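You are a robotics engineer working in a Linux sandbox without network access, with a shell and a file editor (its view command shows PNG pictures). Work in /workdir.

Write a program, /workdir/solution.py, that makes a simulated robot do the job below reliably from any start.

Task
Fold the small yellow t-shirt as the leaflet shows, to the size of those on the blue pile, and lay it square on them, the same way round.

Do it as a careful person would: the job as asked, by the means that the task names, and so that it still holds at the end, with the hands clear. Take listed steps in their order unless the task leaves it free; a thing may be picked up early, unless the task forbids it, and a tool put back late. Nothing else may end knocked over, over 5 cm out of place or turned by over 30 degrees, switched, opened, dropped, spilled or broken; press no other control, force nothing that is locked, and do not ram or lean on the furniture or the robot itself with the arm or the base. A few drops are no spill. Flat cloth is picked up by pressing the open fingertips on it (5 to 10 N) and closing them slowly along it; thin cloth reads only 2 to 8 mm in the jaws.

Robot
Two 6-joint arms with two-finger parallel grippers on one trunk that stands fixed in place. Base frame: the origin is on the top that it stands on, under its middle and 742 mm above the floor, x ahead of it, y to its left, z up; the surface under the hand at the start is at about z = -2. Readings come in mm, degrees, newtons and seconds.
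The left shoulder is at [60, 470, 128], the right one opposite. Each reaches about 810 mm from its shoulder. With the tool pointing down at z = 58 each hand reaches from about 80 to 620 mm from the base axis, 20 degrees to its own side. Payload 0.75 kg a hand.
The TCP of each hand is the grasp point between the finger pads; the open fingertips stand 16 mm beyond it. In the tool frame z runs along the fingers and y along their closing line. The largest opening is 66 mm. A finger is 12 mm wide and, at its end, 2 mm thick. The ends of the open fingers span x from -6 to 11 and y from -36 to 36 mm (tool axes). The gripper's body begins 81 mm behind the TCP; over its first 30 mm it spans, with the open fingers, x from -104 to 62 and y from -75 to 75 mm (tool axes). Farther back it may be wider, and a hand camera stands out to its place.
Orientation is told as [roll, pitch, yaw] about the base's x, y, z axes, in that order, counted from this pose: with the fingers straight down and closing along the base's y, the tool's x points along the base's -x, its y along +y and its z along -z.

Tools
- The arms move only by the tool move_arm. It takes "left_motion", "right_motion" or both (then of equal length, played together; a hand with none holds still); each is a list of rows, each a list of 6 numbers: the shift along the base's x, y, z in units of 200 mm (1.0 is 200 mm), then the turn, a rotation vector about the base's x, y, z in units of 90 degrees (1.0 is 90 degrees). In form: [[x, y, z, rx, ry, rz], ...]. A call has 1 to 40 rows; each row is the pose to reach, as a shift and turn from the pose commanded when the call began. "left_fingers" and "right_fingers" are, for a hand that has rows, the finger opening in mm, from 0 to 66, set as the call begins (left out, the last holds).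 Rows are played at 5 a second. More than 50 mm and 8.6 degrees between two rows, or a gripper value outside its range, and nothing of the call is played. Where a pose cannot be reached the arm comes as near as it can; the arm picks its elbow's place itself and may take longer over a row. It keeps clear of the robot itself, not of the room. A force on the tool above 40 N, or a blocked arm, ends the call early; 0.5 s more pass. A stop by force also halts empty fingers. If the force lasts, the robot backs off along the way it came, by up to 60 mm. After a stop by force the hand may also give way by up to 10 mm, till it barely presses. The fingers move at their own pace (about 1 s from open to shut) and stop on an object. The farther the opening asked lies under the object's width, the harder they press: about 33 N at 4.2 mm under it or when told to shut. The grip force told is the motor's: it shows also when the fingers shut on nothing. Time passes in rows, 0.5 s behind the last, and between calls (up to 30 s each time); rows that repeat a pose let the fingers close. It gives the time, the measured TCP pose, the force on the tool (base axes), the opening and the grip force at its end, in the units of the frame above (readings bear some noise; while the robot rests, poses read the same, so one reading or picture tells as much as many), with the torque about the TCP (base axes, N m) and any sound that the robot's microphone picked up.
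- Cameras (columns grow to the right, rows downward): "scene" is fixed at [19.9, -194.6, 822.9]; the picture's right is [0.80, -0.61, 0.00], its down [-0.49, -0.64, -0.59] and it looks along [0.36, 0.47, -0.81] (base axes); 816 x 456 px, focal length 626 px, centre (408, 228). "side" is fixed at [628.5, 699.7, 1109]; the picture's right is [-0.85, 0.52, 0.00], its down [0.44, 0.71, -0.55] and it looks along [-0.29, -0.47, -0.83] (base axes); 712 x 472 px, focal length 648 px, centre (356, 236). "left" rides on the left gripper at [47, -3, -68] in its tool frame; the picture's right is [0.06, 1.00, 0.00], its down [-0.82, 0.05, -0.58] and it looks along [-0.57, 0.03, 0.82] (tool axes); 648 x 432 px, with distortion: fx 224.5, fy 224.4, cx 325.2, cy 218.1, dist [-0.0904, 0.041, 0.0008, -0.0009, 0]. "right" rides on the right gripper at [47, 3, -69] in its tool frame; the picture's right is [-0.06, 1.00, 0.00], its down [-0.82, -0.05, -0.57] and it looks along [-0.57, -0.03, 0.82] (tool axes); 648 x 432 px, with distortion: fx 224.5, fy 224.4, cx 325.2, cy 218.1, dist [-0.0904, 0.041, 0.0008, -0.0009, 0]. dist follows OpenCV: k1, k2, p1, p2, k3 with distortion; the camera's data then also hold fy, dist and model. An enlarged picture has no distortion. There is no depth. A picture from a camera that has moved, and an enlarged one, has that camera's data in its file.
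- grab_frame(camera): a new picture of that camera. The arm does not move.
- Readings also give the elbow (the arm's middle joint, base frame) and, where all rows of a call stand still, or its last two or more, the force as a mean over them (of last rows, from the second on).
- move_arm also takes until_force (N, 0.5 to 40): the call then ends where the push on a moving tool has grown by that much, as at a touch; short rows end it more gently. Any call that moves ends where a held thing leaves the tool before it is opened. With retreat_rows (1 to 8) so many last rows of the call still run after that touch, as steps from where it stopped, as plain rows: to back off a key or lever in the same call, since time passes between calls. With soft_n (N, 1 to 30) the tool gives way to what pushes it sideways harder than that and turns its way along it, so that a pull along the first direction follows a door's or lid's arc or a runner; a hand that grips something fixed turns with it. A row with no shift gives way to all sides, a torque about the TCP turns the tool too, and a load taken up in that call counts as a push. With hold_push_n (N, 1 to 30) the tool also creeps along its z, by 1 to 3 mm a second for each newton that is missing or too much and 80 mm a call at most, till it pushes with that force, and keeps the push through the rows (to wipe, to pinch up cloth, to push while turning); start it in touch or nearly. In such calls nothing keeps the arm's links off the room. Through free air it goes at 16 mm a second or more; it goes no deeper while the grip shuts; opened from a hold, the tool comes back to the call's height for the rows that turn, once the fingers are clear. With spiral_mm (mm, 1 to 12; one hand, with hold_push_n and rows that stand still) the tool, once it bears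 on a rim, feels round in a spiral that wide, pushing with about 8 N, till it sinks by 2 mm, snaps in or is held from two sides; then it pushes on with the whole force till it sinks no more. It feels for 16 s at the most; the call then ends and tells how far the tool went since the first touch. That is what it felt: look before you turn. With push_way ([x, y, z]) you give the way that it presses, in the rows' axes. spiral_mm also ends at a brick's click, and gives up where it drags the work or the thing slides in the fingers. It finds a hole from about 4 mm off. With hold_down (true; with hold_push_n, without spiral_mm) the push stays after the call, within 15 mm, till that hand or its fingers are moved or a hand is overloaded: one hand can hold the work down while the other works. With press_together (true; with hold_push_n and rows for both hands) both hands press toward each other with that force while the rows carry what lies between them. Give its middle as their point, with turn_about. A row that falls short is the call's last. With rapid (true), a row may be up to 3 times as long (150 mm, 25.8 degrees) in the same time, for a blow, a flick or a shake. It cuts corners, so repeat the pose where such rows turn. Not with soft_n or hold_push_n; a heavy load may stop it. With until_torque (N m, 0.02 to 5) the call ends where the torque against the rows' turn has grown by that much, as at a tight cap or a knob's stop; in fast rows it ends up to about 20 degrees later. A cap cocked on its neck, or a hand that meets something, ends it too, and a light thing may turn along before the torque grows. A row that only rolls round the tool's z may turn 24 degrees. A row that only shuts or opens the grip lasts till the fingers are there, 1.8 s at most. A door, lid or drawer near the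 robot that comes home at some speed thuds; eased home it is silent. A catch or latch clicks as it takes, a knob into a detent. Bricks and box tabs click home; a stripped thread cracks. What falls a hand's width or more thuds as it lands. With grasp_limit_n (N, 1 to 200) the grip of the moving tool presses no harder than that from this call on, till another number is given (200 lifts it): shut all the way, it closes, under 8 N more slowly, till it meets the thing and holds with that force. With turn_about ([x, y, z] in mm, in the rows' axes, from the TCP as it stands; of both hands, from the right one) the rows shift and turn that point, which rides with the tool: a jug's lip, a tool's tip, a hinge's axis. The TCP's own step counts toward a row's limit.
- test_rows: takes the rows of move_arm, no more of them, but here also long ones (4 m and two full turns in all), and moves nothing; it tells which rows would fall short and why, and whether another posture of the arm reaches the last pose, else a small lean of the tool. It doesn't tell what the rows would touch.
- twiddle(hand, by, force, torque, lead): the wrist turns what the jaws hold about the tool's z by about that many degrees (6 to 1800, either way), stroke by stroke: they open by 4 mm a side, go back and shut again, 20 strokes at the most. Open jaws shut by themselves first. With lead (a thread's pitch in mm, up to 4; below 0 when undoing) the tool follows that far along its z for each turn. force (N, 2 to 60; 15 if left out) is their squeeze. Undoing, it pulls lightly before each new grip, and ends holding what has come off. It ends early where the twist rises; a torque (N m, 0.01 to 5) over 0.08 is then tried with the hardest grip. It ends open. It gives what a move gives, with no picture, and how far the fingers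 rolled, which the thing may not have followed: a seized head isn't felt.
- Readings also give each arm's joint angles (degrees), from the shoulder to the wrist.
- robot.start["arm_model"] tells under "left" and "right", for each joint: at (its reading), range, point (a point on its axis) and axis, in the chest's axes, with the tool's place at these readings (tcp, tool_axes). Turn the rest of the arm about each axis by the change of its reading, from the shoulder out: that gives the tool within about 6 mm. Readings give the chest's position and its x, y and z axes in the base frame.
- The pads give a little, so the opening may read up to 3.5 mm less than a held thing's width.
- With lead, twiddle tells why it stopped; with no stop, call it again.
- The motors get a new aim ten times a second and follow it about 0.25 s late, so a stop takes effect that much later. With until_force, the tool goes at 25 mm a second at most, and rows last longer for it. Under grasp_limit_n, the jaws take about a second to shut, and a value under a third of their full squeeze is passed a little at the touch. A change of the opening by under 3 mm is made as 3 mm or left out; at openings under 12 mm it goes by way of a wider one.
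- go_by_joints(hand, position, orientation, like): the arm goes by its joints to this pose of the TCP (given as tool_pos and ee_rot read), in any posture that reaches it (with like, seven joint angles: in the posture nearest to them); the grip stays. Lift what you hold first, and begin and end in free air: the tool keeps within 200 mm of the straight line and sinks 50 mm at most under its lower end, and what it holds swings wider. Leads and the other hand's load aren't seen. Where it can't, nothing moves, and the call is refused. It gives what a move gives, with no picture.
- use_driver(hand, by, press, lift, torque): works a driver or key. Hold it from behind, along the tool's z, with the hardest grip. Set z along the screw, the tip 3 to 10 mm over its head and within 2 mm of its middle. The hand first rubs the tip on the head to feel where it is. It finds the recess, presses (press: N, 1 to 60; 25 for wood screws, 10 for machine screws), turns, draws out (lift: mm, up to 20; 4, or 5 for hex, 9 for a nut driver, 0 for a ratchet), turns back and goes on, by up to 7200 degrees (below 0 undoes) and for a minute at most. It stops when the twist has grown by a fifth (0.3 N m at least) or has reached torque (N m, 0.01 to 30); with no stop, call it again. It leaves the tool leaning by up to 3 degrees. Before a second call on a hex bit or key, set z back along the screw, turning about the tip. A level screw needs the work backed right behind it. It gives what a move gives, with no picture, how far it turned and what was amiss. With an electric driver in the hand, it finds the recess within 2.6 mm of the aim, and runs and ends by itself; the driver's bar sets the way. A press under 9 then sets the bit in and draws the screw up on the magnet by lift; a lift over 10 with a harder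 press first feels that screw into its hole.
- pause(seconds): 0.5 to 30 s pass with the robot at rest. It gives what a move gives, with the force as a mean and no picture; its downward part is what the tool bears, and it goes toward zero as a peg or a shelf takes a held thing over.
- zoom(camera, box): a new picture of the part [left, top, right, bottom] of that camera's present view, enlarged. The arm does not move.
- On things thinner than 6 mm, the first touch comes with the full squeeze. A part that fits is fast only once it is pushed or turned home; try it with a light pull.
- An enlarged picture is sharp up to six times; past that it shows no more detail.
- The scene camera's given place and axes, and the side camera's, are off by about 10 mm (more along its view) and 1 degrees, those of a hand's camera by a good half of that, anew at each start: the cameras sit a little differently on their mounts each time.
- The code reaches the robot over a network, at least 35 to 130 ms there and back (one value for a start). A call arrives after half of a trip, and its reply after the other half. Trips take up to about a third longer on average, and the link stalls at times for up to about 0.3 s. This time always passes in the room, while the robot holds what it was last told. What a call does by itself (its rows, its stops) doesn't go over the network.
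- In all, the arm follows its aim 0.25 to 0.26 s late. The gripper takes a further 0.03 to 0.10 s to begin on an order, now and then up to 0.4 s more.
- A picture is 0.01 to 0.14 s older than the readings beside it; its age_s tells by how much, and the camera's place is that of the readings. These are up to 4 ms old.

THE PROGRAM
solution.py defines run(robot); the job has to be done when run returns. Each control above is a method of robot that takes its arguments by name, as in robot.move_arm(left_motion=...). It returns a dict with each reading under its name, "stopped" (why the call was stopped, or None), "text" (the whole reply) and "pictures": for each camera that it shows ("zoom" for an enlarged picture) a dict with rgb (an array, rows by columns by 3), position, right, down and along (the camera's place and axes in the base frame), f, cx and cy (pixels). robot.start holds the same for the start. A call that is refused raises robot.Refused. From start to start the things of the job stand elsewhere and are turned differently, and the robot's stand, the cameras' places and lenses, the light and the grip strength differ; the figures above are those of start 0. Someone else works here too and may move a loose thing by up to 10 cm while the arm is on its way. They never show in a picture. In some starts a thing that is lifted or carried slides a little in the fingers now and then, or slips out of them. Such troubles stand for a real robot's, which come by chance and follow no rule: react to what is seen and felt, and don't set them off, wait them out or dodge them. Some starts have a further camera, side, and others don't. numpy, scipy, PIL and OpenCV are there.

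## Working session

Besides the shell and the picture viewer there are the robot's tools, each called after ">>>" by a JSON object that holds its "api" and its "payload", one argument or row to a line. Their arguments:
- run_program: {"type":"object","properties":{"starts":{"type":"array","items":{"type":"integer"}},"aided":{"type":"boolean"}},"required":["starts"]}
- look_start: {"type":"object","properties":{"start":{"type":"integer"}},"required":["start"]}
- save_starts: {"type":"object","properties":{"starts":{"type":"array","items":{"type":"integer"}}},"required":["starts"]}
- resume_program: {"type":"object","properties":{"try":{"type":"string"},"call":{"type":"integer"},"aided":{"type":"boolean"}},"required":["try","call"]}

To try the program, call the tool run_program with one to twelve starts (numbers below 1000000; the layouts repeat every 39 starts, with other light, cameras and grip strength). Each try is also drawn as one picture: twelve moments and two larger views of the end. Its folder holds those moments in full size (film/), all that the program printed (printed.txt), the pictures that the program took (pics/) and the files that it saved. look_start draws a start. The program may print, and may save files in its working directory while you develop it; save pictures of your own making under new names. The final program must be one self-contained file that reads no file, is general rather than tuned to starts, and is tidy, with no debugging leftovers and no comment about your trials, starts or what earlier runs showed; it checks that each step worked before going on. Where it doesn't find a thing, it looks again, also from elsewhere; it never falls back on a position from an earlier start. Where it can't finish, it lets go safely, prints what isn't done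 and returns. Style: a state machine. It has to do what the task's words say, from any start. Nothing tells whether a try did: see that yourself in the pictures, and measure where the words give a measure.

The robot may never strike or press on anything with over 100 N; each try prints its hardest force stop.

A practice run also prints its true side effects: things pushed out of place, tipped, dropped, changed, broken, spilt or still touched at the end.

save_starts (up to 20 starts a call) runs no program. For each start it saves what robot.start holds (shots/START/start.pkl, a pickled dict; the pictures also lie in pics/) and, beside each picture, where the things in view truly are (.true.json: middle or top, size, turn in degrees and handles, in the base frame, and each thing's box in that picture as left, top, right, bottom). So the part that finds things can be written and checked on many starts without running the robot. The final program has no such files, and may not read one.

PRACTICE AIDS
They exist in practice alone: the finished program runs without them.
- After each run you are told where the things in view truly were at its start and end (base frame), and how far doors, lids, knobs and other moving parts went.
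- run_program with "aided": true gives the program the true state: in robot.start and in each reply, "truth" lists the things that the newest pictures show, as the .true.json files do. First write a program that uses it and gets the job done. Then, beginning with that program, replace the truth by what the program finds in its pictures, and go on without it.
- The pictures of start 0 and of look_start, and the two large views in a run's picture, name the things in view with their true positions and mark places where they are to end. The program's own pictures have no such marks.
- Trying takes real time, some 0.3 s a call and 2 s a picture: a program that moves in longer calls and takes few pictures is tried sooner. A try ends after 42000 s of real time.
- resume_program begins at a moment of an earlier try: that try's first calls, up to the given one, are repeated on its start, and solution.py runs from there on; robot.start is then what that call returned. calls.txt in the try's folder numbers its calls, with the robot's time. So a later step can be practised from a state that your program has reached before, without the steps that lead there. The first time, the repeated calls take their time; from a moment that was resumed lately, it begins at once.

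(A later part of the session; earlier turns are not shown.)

```bash
cd /workdir && sed -n 285,610p src/80_job.py
```

```text
        return grown(inner & foreign, -1).sum() > 25

    def assess(self):
        """Looks at how the shirt lies and chooses the step that opens it further."""
        self.rounds += 1
        if self.rounds > MOST_ROUNDS:
            return self.finish
        begun, tried = bool(self.folded), self.steps_since(self.string_out, self.turn_over, self.fold_side).count
        self.undone, self.folded = "the shirt is not spread out", []
        cloth = self.look()
        self.hem, likeness = find_hem(cloth)
        if self.failures > 1 or tried(self.spread_by_sleeves) > 2:
            return self.string_out
        if self.steps[-1] in (self.spread_by_ends, self.spread_by_sleeves):
            self.hung_square = 94000 < cloth.area < 116000 and likeness > 0.85
        if cloth.area < 85000 and likeness > 0.55 and self.steps[-1] == self.spread_by_ends and not self.failures:
            return self.lay_by_hem
        if begun or cloth.area < 85000 or likeness < 0.75:
            return self.spread_by_ends if self.far_pairs() and tried(self.spread_by_ends) < 3 else self.string_out
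        right_way_round = self.hem.along @ self.pile.frame.along < 0
        if self.print_shows(self.hem.local(cloth.rim)[:, 0].max() - 40) == right_way_round:
            return self.turn_over
        if right_way_round and self.lies_flat():
            return self.assess if self.make_way(need_of_side(self.pile_side(), False), 4.0) else self.fold_side
        if self.steps[-1] != self.lay_by_hem:
            return self.lay_by_hem
        left, right = self.sleeve_tips().values()
        if norm(left.point - right.point) > 2 * HALF_HEM and tried(self.spread_by_sleeves) < 2:
            return self.spread_by_sleeves
        return self.lay_by_hem if tried(self.lay_by_hem) < 2 else self.string_out

    def lies_flat(self):
        """Whether the shirt has its full size and the shoulders lie where they should, as far as the table goes.

        More is asked of a shirt that has not hung square from its cuffs, whose front may be shifted against its back.
        """
        cloth, shoulders = self.sight.cloth, self.hem.place(both_sides(along_polyline(HALF_BODY[1:], 15)))
        over_edge = np.maximum(0, self.far_edge.local(shoulders)[:, 0])
        return (cloth.area > (130000 if self.hung_square else 136000) - 100 * self.rounds
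                and (cloth.depth(shoulders) + over_edge).min() > -25)

    def ground(self, hand, point, reach=8):
        """The height of what cloth lies on around this point: the table, the pile or an arm's foot plate."""
        boxes = [self.planner.things["pile"], *(box for box in ROBOT_PARTS if box.half[2] < 20)]
        return max([self.hands.level[hand], *(box.middle[2] + box.half[2] for box in boxes
                                              if box_distance(box, at_height(point, box.middle[2])) < reach)])

    def on_cloth(self, hand, grasp, strict=1.0, lean=(0.0, 0.0)):
        return Stop(at_height(grasp.point, self.ground(hand, grasp.point)), grasp.ridge, strict, True, lean)

    def pinch(self, paths, opening):
        cloth = self.sight.cloth
        nearest = {hand: cloth.rim[norm(cloth.rim - forward(hand, path[0])[0][:2]).argmin()]
                   for hand, path in paths.items()}
        return self.hands.pinch(paths, opening, {hand: cloth.inward(point)[0] for hand, point in nearest.items()})

    def corner(self, tip):
        inward = self.sight.cloth.inward(tip)[0]
        inset = min((14, 26, 38), key=lambda inset: self.crowded(tip + inset * inward) + 3 * inset)
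        return Grasp(tip + inset * inward, bearing(inward))

    def crowded(self, point, wanted=22):
        room = min(ROOM.sample(np.minimum(self.room.tall, self.room.low), point),
                   *(norm(point - SHOULDER[hand][:2]) - 150 for hand in HANDS))
        return min(200.0, 5 * max(0.0, wanted - room))

    def sleeve_tips(self, upward=-0.2):
        """The outermost corners of the sleeves, lower or upper, by the hand on whose side they lie."""
        cloth, hem = self.sight.cloth, self.hem
        sides = {hand: SIDE[hand] * np.sign(hem.across[1]) for hand in HANDS}
        return {hand: self.corner(cloth.farthest(side * hem.across + upward * hem.along, hem.place((320, side * 200)), 120))
                for hand, side in sides.items()}

    def far_pairs(self):
        """Pairs of sharp corners so far apart that they are ends of the shirt, other than those last held."""
        pairs, corners = [], [(self.corner(tip), share) for tip, share in self.sight.cloth.tips()]
        for (a, share_a), (b, share_b) in itertools.permutations(corners, 2):
            span, leftness = norm(a.point - b.point), unit(a.point - b.point)[1]
            again = sum(min(norm(a.point - held), norm(b.point - held)) < 70 for held in self.last_held) == 2
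            if span > self.least_span and not again and leftness > -0.2:
                cost = 400 * (share_a + share_b) + self.crowded(a.point) + self.crowded(b.point) - span - 20 * leftness
                pairs.append((cost, {"left": a, "right": b}))
        return [pair for _, pair in sorted(pairs, key=lambda found: found[0])]

    def rope_stops(self, hand, start, ridge, place):
        """Lifts the shirt clear from the start and draws it out along the table."""
        side = place.left * SIDE[hand]
        reach = place.frame.place((0, -270 * side)) - SHOULDER[hand][:2]
        too_far = max(0.0, norm(reach) - 615)
        top = at_height(SHOULDER[hand][:2] + reach - too_far * unit(reach), 535)
        end = at_height(min((place.frame.place((0, v * side)) for v in np.linspace(too_far + 265, 200, 12)),
                            key=lambda point: self.crowded(point, 50) // 50), 40)
        self.last_held, self.least_span, self.tail = [], 410, top[:2]
        return [Stop(point, ridge, 0.02) for point in [*between(start, top, 7), top, *between(top, end, 9)]]

    def hang_from(self, grasps, straight_up=70):
        """Hangs the shirt from the first of these corners in reach and lays it down lengthwise, away from the pile."""
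        first = "left" if self.pile.frame.origin[1] < 0 else "right"

        def plan(option):
            grasp, hand, place = option
            down = self.on_cloth(hand, grasp, 0.5)
            rising = between(down.point, down.point + straight_up * UP, straight_up // 70)
            stops = [down, *(Stop(point, grasp.ridge, 0.5) for point in rising),
                     *self.rope_stops(hand, rising[-1], grasp.ridge, place)]
            return self.hands.plan_anew({hand: stops}, 36)[0]

        paths = first_possible(plan, itertools.product(grasps, (first, OTHER[first]), self.places["rope"][:3]))
        self.hands.go(self.pinch(paths, 36), step=70)
        self.hands.let_go(paths)
        return self.assess

    def string_out(self):
        """Takes the corner that sticks out most, or that hung lowest, so that an end of the shirt comes out."""
        cloth = self.sight.cloth
        tips = sorted(cloth.tips(), key=lambda tip: self.crowded(self.corner(tip[0]).point) + (
            -norm(tip[0] - cloth.core()) if self.tail is None else 300 * tip[1] + norm(tip[0] - self.tail)))
        return self.hang_from([self.corner(tip) for tip, _ in tips[max(0, self.failures - 2):] + tips])

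    def turn_over(self):
        """Takes the sleeve next to the pile over to the other side, which turns the shirt face down."""
        self.hang_from([self.sleeve_tips(0.4)["left" if self.pile.frame.origin[1] > 0 else "right"]])
        self.least_span = 320
        return self.assess

    def lay_stops(self, place, ridges, gap, lay):
        """Lowers the hanging shirt so that it trails behind the hands and ends flat at the place."""
        flat = max(24, lay.hang - lay.trail + 20)
        track = [*np.linspace((lay.trail + 50, lay.hang + 50), (38, flat), 10), (8, 9)]
        pairs = [abreast(place.frame.place((u, 0)), leftward(place.left * place.frame.across), gap,
                         self.planner.table + z, ridges, 0.1 if z > 150 else 1.0, lay.lean * place.frame.along * (z < 150))
                 for u, z in track]
        for hand, stop in itertools.chain(*(pair.items() for pair in pairs)):
            stop.point[2] = max(stop.point[2], self.ground(hand, stop.point, 25) + 9)
        return pairs

    def plan_lift(self, grasps, place, gap, lay, lean=(0.0, 0.0)):
        """Plans the whole of picking up two corners, drawing them apart and laying the shirt at the place."""
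        line = grasps["left"].point - grasps["right"].point
        start = np.r_[grasps["right"].point + line / 2, leftward(line), min(gap, norm(line)), 70]
        end = np.r_[place.frame.place((lay.trail + 20, 0)), leftward(place.left * place.frame.across), gap, lay.hang + 50]
        ridges = {hand: grasps[hand].ridge - start[2] for hand in HANDS}
        shares = np.linspace(0, 1, 7)[:, None] ** [1.6, 1.6, 1.3, 1, 0.8]
        stops = [{hand: self.on_cloth(hand, grasps[hand], 1.0, lean) for hand in HANDS}]
        stops += [abreast(x[:2], *x[2:], ridges, 0.1) for x in start + shares * (end - start)]
        stops += self.lay_stops(place, ridges, lay.gap, lay)
        paths = self.hands.plan_anew(by_hand(stops), lay.opening)[0]
        return {hand: path[:9] for hand, path in paths.items()}, ridges, place

    def lay_down(self, place, ridges, gap, lay):
        stops = self.lay_stops(place, ridges, gap, lay)
        self.hands.go(first_possible(lambda first: self.hands.plan_on(by_hand(stops[first:])), range(3)), step=60)
        self.hands.settle({hand: stop.point for hand, stop in stops[-1].items()})
        self.last_held = [self.hands.tips(hand)[:2] for hand in HANDS]
        self.least_span, self.tail = 375, place.frame.place((lay.trail + 100, 0))
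        self.hands.let_go(HANDS)
        return self.assess

    def spread_by_ends(self):
        return self.spread(self.far_pairs()[:4])

    def spread_by_sleeves(self):
        return self.spread([self.sleeve_tips()])

    def spread(self, pairs):
        """Hangs the shirt between the first of these pairs of corners in reach and lays it down broadside."""
        def plan(option):
            grasps, place = option
            return self.plan_lift(grasps, place, min(norm(grasps["left"].point - grasps["right"].point) - 15, 420), SPREAD)

        try:
            paths, ridges, place = first_possible(plan, itertools.product(pairs, self.places["spread"][:8]))
        except NoWay:
            return self.string_out
        paths = self.pinch(paths, SPREAD.opening)
        self.hands.go({hand: [*path[:-1], 0.85 * path[-2] + 0.15 * path[-1]] for hand, path in paths.items()}, step=70)
        self.hands.draw_apart({hand: path[-1] for hand, path in paths.items()})
        return self.lay_down(place, ridges, min(self.hands.gap() + 2, SPREAD.gap), SPREAD)

    def lay_by_hem(self):
        """Hangs the shirt from the hem's corners and lays it flat, the same side up."""
        cloth, hem, grasps = self.sight.cloth, self.hem, {}
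        for hand in HANDS:
            side = SIDE[hand] * np.sign(hem.across[1])
            outward = unit(side * hem.across - hem.along)
            corner = cloth.farthest(outward, hem.place((0, side * HALF_HEM)), 45)
            grasps[hand] = Grasp(corner - 11 * outward, hem.angle + side * np.pi / 4)
        try:
            paths, ridges, place = first_possible(
                lambda place: self.plan_lift(grasps, place, FLAT.gap - 20, FLAT, 0.4 * hem.along), self.places["flat"][:5])
        except NoWay:
            return self.spread_by_sleeves
        paths = self.pinch(paths, FLAT.opening)
        gap = min(self.hands.gap() + 12, FLAT.gap)
        self.hands.go({hand: path[:-1] for hand, path in paths.items()}, step=70)
        return self.lay_down(place, ridges, gap, FLAT)

    # ------------------------------------------------------------ folding

    def arc(self, hand, start, end, fold, ridge):
        """Stops that take a pinched edge over from start to end."""
        half, level = (end - start) / 2, self.hands.level[hand]
        return [Stop(at_height(start + half * (1 - np.cos(angle)),
                               level + fold.height * angle / np.pi + (35 + fold.rise * norm(half)) * np.sin(angle)),
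                     ridge, 1.0, False, (0.6 * np.cos(angle) - 0.3) * unit(half)) for angle in between(0, np.pi, 8)]

    def share_out(self, points, way, opening):
        """Joint paths for the easiest way to share out these points among the hands."""
        plans = []
        for hands in itertools.permutations(HANDS, len(points)):
            try:
                paths, cost = self.hands.plan_anew({hand: way(hand, point) for hand, point in zip(hands, points)}, opening)
            except NoWay:
                continue
            plans.append((cost, {hand: paths[hand] for hand in hands}))
        if not plans:
            raise NoWay("the hands cannot get at the shirt where it lies")
        return min(plans, key=lambda plan: plan[0])[1]

    def plan_fold(self, moves, way, fold):
        ridge = bearing(normal(way))
        paths = self.share_out(moves, lambda hand, move: [
            self.on_cloth(hand, Grasp(move.start, ridge), move.strict),
            *self.arc(hand, move.start, move.end, fold, ridge)], fold.opening)
        return paths, dict(zip(paths, moves))

    def fold_over(self, options, way, fold):
        """Folds the cloth that way by the first of these sets of moves that is in reach.

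        A sleeve comes farther with an outstretched arm and with a thick pinch, so the hand then stops sooner.
        One that is pinched askew does not turn over: it is laid in doubled, and simply let go.
        """
        hands = self.hands
        paths, moves = first_possible(lambda moves: self.plan_fold(moves, way, fold), options)
        self.pinch(paths, fold.opening)
        arcs, askew = {}, [hand for hand in moves if moves[hand].sleeve and abs(heading(hands.ridge(hand)) @ way) > 0.64]
        for hand, move in moves.items():
            miss = hands.tips(hand)[:2] - move.start
            reach, thickness = norm(move.start - SHOULDER[hand][:2]), min(self.arms.opening(hand), 5)
            sooner = 60 if hand in askew else move.sleeve * (0.09 * (reach - 450) + 9 * (thickness - 3))
            arcs[hand] = self.arc(hand, move.start + miss, move.end + miss - (2 * (miss @ way) + sooner) * way,
                                  fold._replace(height=fold.height + 8 * (hand in askew)), hands.ridge(hand))
        hands.go(hands.plan_on(arcs), step=35)
        hands.settle({hand: stops[-1].point for hand, stops in arcs.items()})
        hands.let_uncurl([hand for hand in paths if hand not in askew], fold.release, way)
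        if askew:
            hands.let_go(askew)

    def draw(self, now, goal, low, high):
        """Draws what lies between these corners of a frame to the goal, pressed at two places of its leading edge."""
        middle = (low + high) / 2
        way = unit(now.local(goal.place(middle)) - middle)
        rim = along_polyline([low, (high[0], low[1]), high, (low[0], high[1]), low], 4)
        ahead, aside = (rim - middle) @ way, (rim - middle) @ normal(way)
        frames = [Frame(x[:2], x[2]) for x in np.linspace(
            [*now.place(middle), now.angle], [*goal.place(middle), now.angle + wrap(goal.angle - now.angle)], 4)]

        track = np.stack([frame.place(rim - middle) for frame in frames], 1)
        ahead -= 8 * (short_of(35, self.room.low, track) + short_of(30, self.room.tall, track))

        def plan(back):
            spots = [rim[np.argmax(ahead - 4 * abs(aside - side * max(64, 0.76 * aside.max())))] - middle - back * way
                     for side in (1, -1)]
            return self.share_out(spots, lambda hand, spot: [
                self.on_cloth(hand, Grasp(frame.place(spot + k * np.sign(spot @ normal(way)) * normal(way)),
                                          frame.angle + bearing(way)), 0.2) for k, frame in enumerate(frames)], 36)

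        self.hands.drag(first_possible(plan, (0, 35)), 36)

    def could_fold(self, frame, need):
        """Whether the hands could go from where they pinch to where they let go with the shirt at this frame."""
        with contextlib.suppress(NoWay):
            for starts, ends in zip(need.pairs, need.ends):
                self.plan_fold(list(map(Move, frame.place(starts), frame.place(ends))), frame.along, HEM_FOLD)
            return True
        return False

    def make_way(self, need, worth=0.7):
        """Draws the shirt to where the next step has more room, if there is such a place."""
        for goal in self.room.better(self.hem, need, worth if self.could_fold(self.hem, need) else -np.inf)[:6]:
            with contextlib.suppress(NoWay):
                if self.could_fold(goal, need):
                    self.draw(self.hem, goal, need.body.min(0) + (25, 28), need.body.max(0) - (50, 28))
                    self.hem = goal
                    return True
        return False

    def pile_side(self):
        return np.sign(self.hem.local(self.pile.frame.origin)[1])

    def cuff(self, side):
        """Where to pinch the sleeve's end, clear of the things around it."""
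        cloth = self.sight.cloth
        u, v = self.hem.local(cloth.rim).T
        room = ROOM.sample(np.minimum(self.room.tall, self.room.low + 10), cloth.rim)
        return cloth.inside(cloth.rim[np.argmax(side * v - 0.2 * abs(u - 335)
                                                - 1.5 * np.maximum(0, 22 - room))], 10)

    def neck(self, frame):
        """How far to the side of this frame, which lies at the hem, the neck is; None if its notch does not show."""
        aside, likeness = find_neck(self.sight.cloth, frame)
        return aside if likeness > 0.72 and self.overhang() < 25 else None

    def overhang(self):
        """How far the collar reaches beyond the table's edge."""
        return self.far_edge.local(self.hem.place((SHIRT_LENGTH, 0)))[0]

    def middle_line(self):
        """Where across the hem's frame the strip is to have its middle, near the hem and at the sleeves."""
        if not self.folded:
            return 0.0, self.neck(self.hem) or 0.0
        side = self.folded[0]
        u, v = self.hem.local(self.sight.cloth.rim).T
        return [side * np.clip((side * v)[abs(u - at) < 15].max(initial=0) - self.pile.width / 2 + less, -25, 25)
                for at, less in ((50, 6), (335, 3))]

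    def fold_side(self):
        """Folds one side in by the hem's corner and the cuff, beginning with the side next to the pile."""
        self.undone = "the sides are not folded in"
        cloth, hem = self.sight.cloth, self.hem
        side = -self.folded[0] if self.folded else self.pile_side()
        low, high = self.middle_line()

        def over(point, middle, upward, share):
            u, v = hem.local(point)
            return point, hem.place((u + upward, middle + side * share * self.pile.width - (v - middle) / 2))
```

```bash
cd /workdir && cat src/70_hands.py src/50_arms.py
```

```text
# ---------------------------------------------------------------- what the hands can do

# The way of a hand that lets a fold go: share of the opening along the jaws, way onward, and rise.
UNCURLING = [(0.25, 0, 2), (0.5, 0, 4), (0.5, 3, 6), (0.5, 20, 22), (0.5, 25, 55)]


def parked(hand):
    return inverse(hand, np.array([280, SIDE[hand] * 420, 260.0]), tool_axes(-SIDE[hand] * 0.3))


def looking(hand, target, distance, yaw):
    """Joints with which the hand's camera has the target in the middle of its clear view."""
    for lean in sorted(np.arange(-30, 60, 3) * DEG, key=abs):
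        axes = tool_axes(yaw, lean, azimuth(hand, target))
        q = inverse(hand, target - axes @ ([47, 0, -84] + distance * np.array([-0.14, 0, 0.99])), axes)
        if joint_room(q) > 0.08:
            return q
    raise NoWay("the camera cannot be brought there")


def give(hand, point):
    """How far the soft arm has to aim beyond a surface to press on it with about 8 N."""
    return norm(point[:2] - SHOULDER[hand][:2]) / 48


def between(first, last, count):
    return np.linspace(first, last, count + 1)[1:]


class Hands:
    """Travels, looks, pinches cloth, carries it and lets it go."""

    def __init__(self, robot):
        self.arms, self.planner = Arms(robot), Planner()
        self.holding, self.level, self.fingers, self.white = set(), {}, {}, {}

    def joints(self):
        return {hand: self.arms.joints(hand) for hand in HANDS}

    def tips(self, hand):
        return self.arms.pose(hand)[0]

    def ridge(self, hand):
        """The bearing of the ridge of cloth between the jaws."""
        return bearing(self.arms.aim(hand)[1][:, 1]) - np.pi / 2

    def go(self, paths, fingers=None, **options):
        """Plays joint paths; returns whether they ended at the force asked for."""
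        fault = self.arms.play(paths, fingers, **options)
        if fault and ("until_force" not in options or "left the tool" in fault or "reach" in fault):
            raise Trouble(fault)
        for hand in self.holding:
            if self.arms.opening(hand) < 0.5:
                raise Trouble("the %s hand holds nothing" % hand)
        return bool(fault)

    def nudge(self, shifts, fingers=None, **options):
        return self.go({hand: [shifted(hand, self.arms.joints(hand), shift)]
                        for hand, shift in shifts.items()}, fingers, **options)

    def travel(self, ways, fingers=None):
        """Takes empty hands through free air to the first joints of their ways, and on along these."""
        start = self.joints()
        paths = self.planner.free_way(start, {**start, **{hand: way[0] for hand, way in ways.items()}})
        self.go({hand: [*paths[hand][1:], *way[1:]] for hand, way in ways.items()}, fingers, step=90)
        for hand in ways:
            self.arms.hangs_free(hand)

    def plan_on(self, ways):
        now = self.joints()
        return self.planner.plan(ways, now, {hand: now[hand] for hand in HANDS if hand not in ways})[0]

    def plan_anew(self, ways, opening):
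        return self.planner.plan(ways, {}, {hand: parked(hand) for hand in HANDS if hand not in ways}, opening)

    def view(self, hand):
        view = self.arms.view(hand)
        view.clear, view.white = ~grown(self.fingers[hand], 4), self.white[hand]
        return view

    def hover(self, postures, opening):
        """Brings hands above these postures, parks an idle one, and gives what each lags by."""
        ways = {hand: [parked(hand)] * 2 for hand in HANDS if hand not in self.holding}
        ways.update({hand: [shifted(hand, q, height * UP) for height in (80, 35)] for hand, q in postures.items()})
        self.travel(ways, dict.fromkeys(postures, opening))
        return {hand: (forward(hand, q)[0] - self.tips(hand)) * [1, 1, 0] for hand, q in postures.items()}

    def press(self, postures, opening):
        """Sets the open fingertips down at these postures till they press with 5 N or a little more."""
        lag = self.hover(postures, opening)
        depth = {hand: give(hand, self.tips(hand)) for hand in postures}
        self.go({hand: [shifted(hand, q, lag[hand] + z * UP) for z in (18, 9, 4, 5 - depth[hand])]
                 for hand, q in postures.items()})
        for _ in range(16):
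            light = [hand for hand in postures if self.arms.force(hand)[2] < 5]
            if not light:
                return
            self.nudge({hand: -0.4 * depth[hand] * UP for hand in light})
        raise Trouble("the fingers feel nothing under them")

    def pinch(self, paths, opening, inward):
        """Pinches up cloth at the beginning of the paths, or farther inward; gives the rest of the paths."""
        empty = list(paths)
        for deeper in (0, 11, 24):
            self.press({hand: shifted(hand, paths[hand][0], at_height(deeper * inward[hand], 0.0))
                        for hand in empty}, opening)
            if self.arms.play({hand: [self.arms.joints(hand)] for hand in empty}, 0, hold_push_n=5):
                self.nudge(dict.fromkeys(empty, 0), 0)
            else:
                for hand in empty:
                    self.arms.pressed(hand, give(hand, self.tips(hand)))
            self.holding |= {hand for hand in empty if self.arms.opening(hand) >= 0.7}
            empty = [hand for hand in empty if hand not in self.holding]
            if not empty:
                return {hand: path[1:] for hand, path in paths.items()}
            self.nudge(dict.fromkeys(empty, 45 * UP))
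        self.nudge(dict.fromkeys(paths, 15 * UP))
        self.let_go(paths)
        raise Trouble("the pinch caught nothing")

    def drag(self, paths, opening):
        """Presses the fingertips on the cloth and keeps them pressed along the paths."""
        self.press({hand: path[0] for hand, path in paths.items()}, opening)
        beyond = {hand: self.arms.aim(hand)[0] - forward(hand, path[0])[0] for hand, path in paths.items()}
        self.go({hand: [shifted(hand, q, beyond[hand]) for q in path[1:]] for hand, path in paths.items()},
                step=14, hold_push_n=2)
        for hand in paths:
            self.arms.pressed(hand, 0.6 * give(hand, self.tips(hand)))
        self.nudge(dict.fromkeys(paths, 70 * UP))

    def settle(self, goals, rounds=2):
        """Makes up for what the soft arms have fallen short of these places by."""
        for _ in range(rounds):
            misses = {hand: (goal - self.tips(hand)) * [1, 1, 0.6] for hand, goal in goals.items()}
            misses = {hand: miss for hand, miss in misses.items() if norm(miss) > 8 / rounds}
            if misses:
                self.nudge(misses)

    def let_go(self, hands, opening=30.0):
        self.holding -= set(hands)
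        self.nudge(dict.fromkeys(hands, 0), opening)
        self.go({hand: [shifted(hand, self.arms.joints(hand), rise * UP - 6 * self.arms.aim(hand)[1][:, 2])
                        for rise in (15, 60)] for hand in hands})

    def jaws_toward(self, hand, way):
        jaws = self.arms.aim(hand)[1][:, 1]
        return np.sign(jaws[:2] @ way) * jaws

    def keep_one_finger(self, hands, opening, way):
        """Changes the opening and moves that way by half as much, so that one finger stays where it presses."""
        change = max(abs(opening - self.arms.opening(hand)) for hand in hands)
        self.go({hand: [shifted(hand, self.arms.joints(hand), share * change / 2 * self.jaws_toward(hand, way))
                        for share in between(0.25, 1, round(change / 20))] for hand in hands}, opening)

    def let_uncurl(self, hands, opening, away):
        """Opens with one finger going up and the other away, so that the doubled edge can spring straight."""
        self.holding -= set(hands)
        self.nudge(dict.fromkeys(hands, 0), 16)
        paths, widths = {}, {}
        for hand in hands:
            now, jaws = self.arms.joints(hand), self.jaws_toward(hand, away)
            wanted = min(6, self.planner.clearance(hand, body(hand, now, 32)) - 1)
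            for widths[hand], room in ((opening, 1), (32, 1), (32, 0.5), (32, 0.25), (32, 0)):
                paths[hand] = [shifted(hand, now, at_height(room * (part * jaws[:2] + on * away), part * abs(jaws[2]) + rise))
                               for part, on, rise in np.multiply(UNCURLING, [widths[hand], 1, 1])]
                if self.planner.clearance(hand, body(hand, np.array(paths[hand]), widths[hand])).min() > wanted:
                    break
        if self.arms.play(paths, widths):
            self.nudge(dict.fromkeys(hands, 50 * UP))

    def middle(self):
        return (self.tips("left") + self.tips("right"))[:2] / 2

    def gap(self):
        return norm((self.tips("left") - self.tips("right"))[:2])

    def draw_apart(self, postures):
        """Goes toward these postures till the cloth between the hands is taut."""
        for _ in range(3):
            if not self.go({hand: [q] for hand, q in postures.items()}, step=12, until_force=5.5):
                return
            apart = unit(self.tips("left") - self.tips("right"))
            self.nudge({hand: SIDE[hand] * 6 * apart for hand in HANDS})
            if (self.arms.force("right") - self.arms.force("left")) @ apart > 9:
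                return


# ---------------------------------------------------------------- moving the arms

def in_rows(paths, step, swing):
    """Poses along the hands' joint paths of equal length, no farther apart than step and swing."""
    rows = {hand: [] for hand in paths}
    for k in range(1, max(map(len, paths.values()))):
        for count in itertools.count(2):
            parts = {hand: forward(hand, np.linspace(path[k - 1], path[k], count))
                     for hand, path in paths.items()}
            if all(norm(np.diff(points, axis=0)).max() <= step
                   and norm(turn_between(axes[:-1], axes[1:])).max() <= swing
                   for points, axes in parts.values()):
                break
        for hand, (points, axes) in parts.items():
            rows[hand] += zip(points[1:], axes[1:])
    return rows


class Arms:
    """Moves the hands to true poses, allowing for the offsets of the joints' readings."""

    def __init__(self, robot):
        self.robot, self.reply = robot, robot.start
        self.errors = {hand: np.zeros(len(ERROR_SPREAD)) for hand in HANDS}
        self.command = {hand: read_pose(self.reply, hand) for hand in HANDS}
        self.doubt = dict.fromkeys(HANDS, 0.2)

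    def joints(self, hand):
        return inverse(hand, *self.command[hand]) + self.errors[hand][:6]

    def aim(self, hand):
        return forward(hand, self.joints(hand))

    def pose(self, hand):
        return forward(hand, inverse(hand, *read_pose(self.reply, hand)) + self.errors[hand][:6])

    def force(self, hand):
        return np.array(self.reply[hand + "_ft_force"])

    def opening(self, hand):
        return self.reply[hand + "_gripper_width"]

    def as_read(self, hand, q):
        """The readings that go with these joints, with the wrist kept off its stops."""
        offsets = self.errors[hand][:6]
        near_stop = (abs(q - offsets)[3:] > WRIST_STOPS).any()
        return (shifted(hand, q, 0.0, offsets - PITCH_MARGIN) if near_stop else q) - offsets

    def play(self, paths, fingers=None, step=45.0, **options):
        """Plays a joint path for each hand named; returns None, or why it ended early."""
        rapid = step > 48
        paths = {hand: np.array([inverse(hand, *self.command[hand]), *(self.as_read(hand, q) for q in path)])
                 for hand, path in paths.items()}
        rows = in_rows(paths, step, (20 if rapid else 8.3) * DEG)
        if rapid:
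            options["rapid"] = True
        for hand in rows:
            width = fingers.get(hand) if isinstance(fingers, dict) else fingers
            if width is not None:
                options[hand + "_fingers"] = float(width)
        for begin in range(0, max(map(len, rows.values())), 40):
            for hand, path in rows.items():
                point, axes = self.command[hand]
                options[hand + "_motion"] = [
                    np.r_[(p - point - TCP_TO_TIP * (a - axes)[:, 2]) / 200,
                          turn_between(axes, a) / (90 * DEG)].tolist()
                    for p, a in path[begin:begin + 40]]
            self.reply = self.robot.move_arm(**options)
            fault, short = self.reply["stopped"], "out of reach" in self.reply["text"]
            for hand, path in rows.items():
                wanted, reached = path[:begin + 40][-1], read_pose(self.reply, hand)
                astray = norm(reached[0] - wanted[0]) > (30 if short else 50)
                self.command[hand] = wanted
                if short or astray or self.reply["stopped"]:
                    self.command[hand], self.doubt[hand] = reached, 2.0
                if astray:
                    fault = fault or "the %s hand did not get there" % hand
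            if fault:
                return fault
        return None

    def pressed(self, hand, depth):
        """After the hand has crept to a force: its command lies about this far beyond where it stands."""
        point, axes = self.command[hand]
        beyond = (point - read_pose(self.reply, hand)[0]) @ axes[:, 2]
        self.command[hand] = point + (depth - beyond) * axes[:, 2], axes
        self.doubt[hand] += 0.8

    def hangs_free(self, hand):
        """In free air the hand stands about where its command is, which tells how far that has crept."""
        (point, axes), (read_point, read_axes) = self.command[hand], read_pose(self.reply, hand)
        self.doubt[hand] = share = self.doubt[hand] / (1 + self.doubt[hand])
        self.command[hand] = point + share * (read_point - point), turn(share * turn_between(axes, read_axes)) @ axes

    def view(self, hand):
        view = View(hand, self.robot.grab_frame(camera=hand)["pictures"][hand], self.reply)
        view.correct(self.errors[hand])
        return view
```

```bash
cd /workdir && cat st2.sh seq.sh; cat om.py | head -40; ./st2.sh 027 2>/dev/null | cut -c1-900 | head -60
```

```text
#!/bin/bash
# st2.sh RUN: one compact story per try
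for d in runs/$1_*; do echo "== ${d:14} $(( ${d:14} % 39 ))"; grep -E "^(BLOCK|ROUND|TROUBLE)" $d/notes.txt | sed -E 's/\[ *-?[0-9]+ +-?[0-9]+ +-?[0-9]+\] //g' | awk '/^ROUND/{printf "%dk/%s>%s ", $4/1000,$6,$NF; r=1; next} {if(r)print ""; r=0; print "   " substr($0,1,130)} END{if(r)print ""}' | sed 's/spread_by_//g;s/lay_by_//g;s/string_out/rope/g;s/BLOCK //'; done
#!/bin/bash
# seq.sh RUN START FROM TO: picture numbers of rounds
awk -v s=$2 -v a=$3 -v b=$4 'BEGIN{printf "%s/",s} /^#[0-9]+ pic/{n=substr($1,2)} /^ROUND/{if($2>=a&&$2<=b){printf "%s%s",c,n;c=","}} END{printf " "}' runs/$1_start$2/notes.txt
# om.py RUN COLS W start/n,n ... : mosaics
import sys,cv2,numpy as np,os,glob
run,cols,W=sys.argv[1],int(sys.argv[2]),int(sys.argv[3]); ims=[]
for a in sys.argv[4:]:
    s,ns=a.split('/'); d=f'runs/{run}_start{s}'; have=sorted(int(f.split('/o')[-1][:-4]) for f in glob.glob(d+'/o[0-9]*.png'))
    ns=[n for n in have if int(ns.split('-')[0])<=n<=int(ns.split('-')[1])] if '-' in ns else map(int,ns.split(','))
    for n in ns:
        im=cv2.imread(f'{d}/o{n:03d}.png'); im=cv2.resize(im,(W,W*440//620),interpolation=cv2.INTER_AREA); cv2.putText(im,f'{s}/{n}',(2,12),0,.45,(0,0,255),1); ims.append(im)
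while len(ims)%cols: ims.append(ims[0]*0)
cv2.imwrite(os.environ.get('O','v/a.png'),np.vstack([np.hstack(ims[i:i+cols]) for i in range(0,len(ims),cols)]))
== 1567 7
29k/0.0>rope 65k/0.0>ends 89k/0.4>ends 106k/0.97>hem 138k/0.96>fold_side 
   packet [315 177] -177.2 [222 182   2   2] carry_to_pile
   laid [ 14 -15] 7.2 [200 187   9   9] collar 2 [53] uncurl
   laid [ 14 -14] 6.6 [201 185   9   9] collar 2 [51] take_off
28k/0.07>rope 37k/0.72>rope 59k/0.19>ends 56k/0.68>hem 66k/0.9>ends 61k/0.55>hem 109k/0.93>sleeves 95k/0.99>hem 136k/0.98>assess 139k/0.98>fold_side 
   packet [326 174] -173.9 [233 183   2   5] carry_to_pile
   laid [-1  1] 0.2 [220 192   1   4] collar 18 [47] uncurl
   laid [-1  1] -0.7 [218 192   2   5] collar 12 [40] finish
== 1569 9
31k/0.0>rope 63k/0.0>ends 91k/0.5>ends 99k/0.88>hem 133k/0.97>assess 138k/0.96>fold_side 
   packet [176 -26] -27.3 [219 167   4   4] carry_to_pile
   laid [-2 -9] 2.3 [218 175   1   4] collar 4 [46] uncurl
   laid [-1 -3] -1.9 [212 171   2   7] collar 18 [47] finish
== 1574 14
30k/0.0>rope 66k/0.0>ends 93k/0.31>ends 108k/0.99>hem 136k/0.98>fold_side 
   packet [329  -5] 177.2 [230 175   5   4] carry_to_pile
   laid [  3 -19] 4.1 [210 177   1   4] collar -8 [51] uncurl
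   laid [  3 -18] 3.2 [216 178   2   4] collar 2 [43] square_up
   laid [ 3 -4] -0.3 [215 177   3   5] collar 0 [43] finish
== 1575 15
30k/0.0>rope 60k/0.0>ends 94k/0.46>ends 100k/0.9>hem 137k/0.98>fold_side 
   packet [318 156] 176.2 [227 184  14   5] assess
41k/0.94>rope 53k/0.0>ends 56k/0.71>hem 114k/0.89>sleeves 93k/0.48>ends 87k/0.73>ends 59k/0.0>rope 60k/0.0>ends 88k/0.44>ends 103k/0.99>hem 135k/0.98>turn_over 56k/0.0>ends 88k/0.24>ends 85k/0.75>hem 122k/0.88>sleeves 101k/0.97>hem 117k/0.89>sleeves 89k/0.99>hem 136k/0.96>fold_side 70k/0.0>finish 
== 1585 25
30k/0.0>rope 71k/0.0>ends 93k/0.49>ends 107k/0.98>hem 139k/0.98>fold_side 
   packet [329 110] 172.4 [232 176   4   4] carry_to_pile
   laid [-1 -9] 4.3 [215 187   2   5] collar 6 [57] uncurl
   laid [-1 -8] 3.9 [218 187   2   5] collar 0 [43] square_up
   laid [-1 -2] 1.3 [214 187   3   8] collar 2 [44] finish
== 1588 28
29k/0.0>rope 35k/0.36>rope 51k/0.0>ends 87k/0.52>ends 62k/0.05>ends 50k/0.0>rope 56k/0.0>ends 116k/0.54>ends 111k/0.88>hem 
   TROUBLE hem stopped in row 14 (left hand): the held thing left the tool; the commanded pose is now the measured one 
74k/0.0>ends 98k/0.69>rope 61k/0.0>ends 97k/0.7>ends 107k/0.8>hem 136k/0.95>turn_over 80k/0.59>ends 106k/0.98>hem 135k/0.93>fold_side 
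   packet [327 136] 176.9 [232 180   3   7] carry_to_pile
   laid [15  2] -1.2 [206 196   4   6] collar -40 [69] uncurl
   laid [16  2] -2.4 [205 197   8   8] collar 22 [60] take_off
55k/0.0>ends 78k/0.05>ends 58k/0.65>hem 118k/0.95>hem 120k/0.97>rope 52k/0.04>finish 
== 1591 31
29k/0.0>rope 64k/0.0>ends 93k/0.36>ends 105k/0.99>hem 132k/0.94>sleeves 94k/0.97>hem 136k/0.93>fold_side 71k/0.0>ends 66k/0.71>hem 123k/0.75>turn_over 61k/0.88>ends 89k/0.51>ends 102k/1.0>hem 136k/0.98>fold_side 70k/0.0>ends 63k/0.66>hem 62k/0.8>rope 45k/0.0>rope 51k/0.0>ends 90k/0.84>turn_over 59k/0.76>ends 62k/0.65>hem 65k/0.56>rope 46k/0.43>rope 42k/0.0>rope 56k/0.0>finish 
== 1592 32
29k/0.0>rope 61k/0.0>rope 48k/0.46>rope 54k/0.24>ends 101k/0.57>ends 87k/0.76>hem 124k/0.97>sleeves 97k/0.99>hem 132k/0.97>fold_side 
   packet [327 108] 174.4 [224 178   2   3] carry_to_pile
   laid [ 6 -6] 2.9 [211 190   2   7] collar 26 [46] uncurl
   laid [ 6 -8] 3.3 [210 190   2   8] collar 16 [45] square_up
   laid [0 0] 0.3 [214 188   3  12] collar 14 [42] finish
== 1593 33
30k/0.0>rope 60k/0.0>ends 102k/0.55>ends 110k/0.96>hem 140k/0.89>fold_side 
   packet [327 105] 167.1 [240 181   4   3] carry_to_pile
   TROUBLE carry_to_pile the right hand did not get there 
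18k/0.0>rope 49k/0.54>rope 59k/0.0>ends 98k/0.99>turn_over 48k/0.0>ends 99k/0.99>hem 138k/0.98>fold_side 
   packet [315 125] 177.0 [231 175   3   8] carry_to_pile
   TROUBLE carry_to_pile the left hand did not get there 
18k/0.0>rope 44k/0.68>rope 58k/0.0>ends 63k/0.71>hem 62k/0.47>ends 111k/0.99>turn_over 69k/0.68>ends 88k/0.51>ends 107k/0.99>hem 143k/0.94>turn_over 64k/0.0>ends 91k/0.51>finish 
== 1594 34
30k/0.0>rope 61k/0.0>ends 103k/0.98>hem 133k/0.89>fold_side 
   packet [ 221 -100] -2.4 [227 179   6  12] carry_to_pile
   laid [ 0 -8] 2.5 [215 188   6   8] collar 34 [50] uncurl
   laid [ 0 -6] 0.5 [216 186   4   9] collar 32 [50] take_off
52k/0.0>ends 80k/0.68>hem 125k/0.92>sleeves 90k/0.99>hem 133k/0.97>sleeves 76k/0.23>ends 91k/0.64>ends 97k/0.83>hem 129k/0.89>rope 48k/0.52>rope 58k/0.0>ends 93k/0.62>ends 103k/0.99>hem 139k/0.95>turn_over 69k/0.0>ends 100k/0.36>ends 101k/0.99>hem 137k/0.94>fold_side 71k/0.0>ends 
```

```bash
cd /workdir && tail -60 runs/027_start1594/notes.txt | cut -c1-260; cat runs/027_start1594/printed.txt | tail; ls runs/027_start1594 | head -80 | tr '\n' ' '
```

```text
#558 pic left
#559 pic right
#560 876.7s/4999 rows 4 l:[313 383 359] F[3.  0.4 2.1] w66.0/0 r:[ 319 -459  361] F[ 2.5 -0.2  3. ] w66.0/0 
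#561 pic left
#562 pic right
#563 878.9s/5002 rows 6 l:[175 172 360] F[-1.   3.6 -2.8] w66.0/0 r:[ 179 -237  361] F[1.8 2.7 2.4] w66.0/0 
#564 pic left
#565 pic right
TROUBLE assess the shirt is not found 
#566 880.5s/5004 rows 1 l:[174 171 360] F[-1.   3.5 -3. ] w30.1/0 r:[ 178 -237  361] F[1.1 2.3 2.7] w29.8/0 
#567 881.6s/5005 rows 3 l:[174 169 424] F[-1.   2.5 -4.4] w30.1/0 r:[ 175 -242  428] F[-1.5 -1.9 -4.4] w29.8/0 
#568 882.8s/5005 rows 3 l:[226 170 362] F[ 0.1 -0.7  2. ] w66.0/0 r:[ 235 -225  367] F[0.1 0.3 1. ] w66.0/0 
#569 pic left
#570 pic right
#571 884.4s/5008 rows 4 l:[314 384 358] F[ 2.4 -0.1  2.5] w66.0/0 r:[ 320 -461  362] F[3.2 0.  2. ] w66.0/0 
#572 pic left
#573 pic right
#574 886.5s/5010 rows 6 l:[176 172 359] F[-1.6  2.6 -2.8] w66.0/0 r:[ 180 -239  360] F[0.6 2.6 3.3] w66.0/0 
#575 pic left
#576 pic right
TROUBLE assess the shirt is not found 
#577 888.2s/5012 rows 1 l:[174 171 358] F[-0.2  2.8 -3.2] w30.1/0 r:[ 178 -238  359] F[1.5 2.4 3.1] w29.8/0 
#578 889.4s/5013 rows 3 l:[175 168 422] F[-1.   2.9 -3.7] w30.1/0 r:[ 175 -242  427] F[-0.8 -1.6 -3.3] w29.8/0 
#579 890.8s/5014 rows 3 l:[227 170 361] F[-0.4 -0.2  1. ] w66.0/0 r:[ 237 -226  365] F[ 0.7 -0.1  1.6] w66.0/0 
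#580 pic left
#581 pic right
#582 892.4s/5016 rows 4 l:[313 382 358] F[ 2.6 -0.8  2.8] w66.0/0 r:[ 322 -458  361] F[2.2 0.5 3.4] w66.0/0 
#583 pic left
#584 pic right
#585 894.6s/5018 rows 6 l:[175 172 359] F[-1.1  3.2 -3.2] w66.0/0 r:[ 179 -237  359] F[1.  2.4 1.5] w66.0/0 
#586 pic left
#587 pic right
TROUBLE assess the shirt is not found 
#588 896.3s/5020 rows 1 l:[174 171 359] F[-0.2  2.  -1.9] w30.1/0 r:[ 178 -237  360] F[1.4 2.  1.9] w29.8/0 
#589 897.5s/5021 rows 3 l:[174 170 423] F[-0.8  2.8 -3.4] w30.1/0 r:[ 175 -242  426] F[-1.  -1.4 -5.1] w29.8/0 
#590 898.7s/5022 rows 3 l:[226 170 362] F[-0.2 -0.3  1. ] w66.0/0 r:[ 236 -225  365] F[0.6 0.5 2.5] w66.0/0 
#591 pic left
#592 pic right
#593 900.3s/5024 rows 4 l:[314 384 357] F[ 2.8 -0.7  2.6] w66.0/0 r:[ 321 -461  362] F[2.  0.2 2.9] w66.0/0 
#594 pic left
#595 pic right
#596 902.4s/5026 rows 6 l:[175 171 359] F[-1.1  2.4 -4.8] w66.0/0 r:[ 180 -238  359] F[0.3 1.4 3.4] w66.0/0 
#597 pic left
#598 pic right
TROUBLE assess the shirt is not found 
#599 904.0s/5029 rows 1 l:[174 169 359] F[-1.2  3.6 -2. ] w30.1/0 r:[ 177 -237  359] F[0.4 2.2 2.6] w29.8/0 
#600 905.1s/5029 rows 3 l:[174 169 422] F[-0.5  2.6 -3.9] w30.1/0 r:[ 175 -242  426] F[-0.9 -1.6 -4.3] w29.8/0 
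#601 906.3s/5030 rows 3 l:[225 170 361] F[ 0.7 -0.8  1.8] w66.0/0 r:[ 235 -226  366] F[0.1 0.8 2.2] w66.0/0 
#602 pic left
#603 pic right
#604 907.9s/5032 rows 4 l:[313 384 359] F[ 2.  -0.4  2.8] w66.0/0 r:[ 321 -458  361] F[ 2.  -1.9  3.3] w66.0/0 
#605 pic left
#606 pic right
#607 910.0s/5035 rows 6 l:[176 171 359] F[ 0.   2.4 -3.5] w66.0/0 r:[ 180 -238  359] F[0.9 2.8 3.6] w66.0/0 
#608 pic left
#609 pic right
TROUBLE assess the shirt is not found 
#610 911.6s/5038 rows 1 l:[175 169 359] F[-0.3  1.7 -2. ] w30.1/0 r:[ 178 -237  359] F[1.8 2.4 1.8] w29.8/0 
#611 912.8s/5038 rows 3 l:[174 168 422] F[-1.1  2.9 -4.5] w30.1/0 r:[ 175 -241  426] F[ 0.  -1.5 -4.3] w29.8/0 
#612 914.5s/5039 rows 6 l:[277 421 261] F[ 2.7 -0.2  1.5] w66.0/0 r:[ 287 -424  261] F[2.9 0.9 0.9] w66.0/0 
assess: the shirt is not found
assess: the shirt is not found
assess: the shirt is not found
assess: the shirt is not found
assess: the shirt is not found
assess: the shirt is not found
assess: the shirt is not found
assess: the shirt is not found
Not done: the shirt is not spread out
c002_left.png c003_right.png c005_left.png c006_right.png c008_left.png c009_right.png c011_left.png c012_right.png c014_left.png c015_right.png c017_left.png c018_right.png c020_left.png c021_right.png c023_left.png c024_right.png c026_left.png c037_left.png c038_right.png c046_left.png c047_right.png c049_left.png c050_right.png c063_left.png c064_right.png c066_left.png c067_right.png c080_left.png c081_right.png c083_left.png c084_right.png c094_left.png c095_right.png c097_left.png c098_right.png c104_left.png c105_right.png c107_left.png c108_right.png c120_left.png c121_right.png c123_left.png c124_right.png c130_left.png c131_right.png c133_left.png c134_right.png c149_left.png c151_left.png c152_right.png c166_left.png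 c174_left.png c182_left.png c183_right.png c185_left.png c186_right.png c200_left.png c201_right.png c203_left.png c204_right.png c216_left.png c217_right.png c219_left.png c220_right.png c235_left.png c236_right.png c238_left.png c239_right.png c253_left.png c254_right.png c256_left.png c257_right.png c271_left.png c272_right.png c274_left.png c275_right.png c288_left.png c289_right.png c291_left.png c292_right.png 
```

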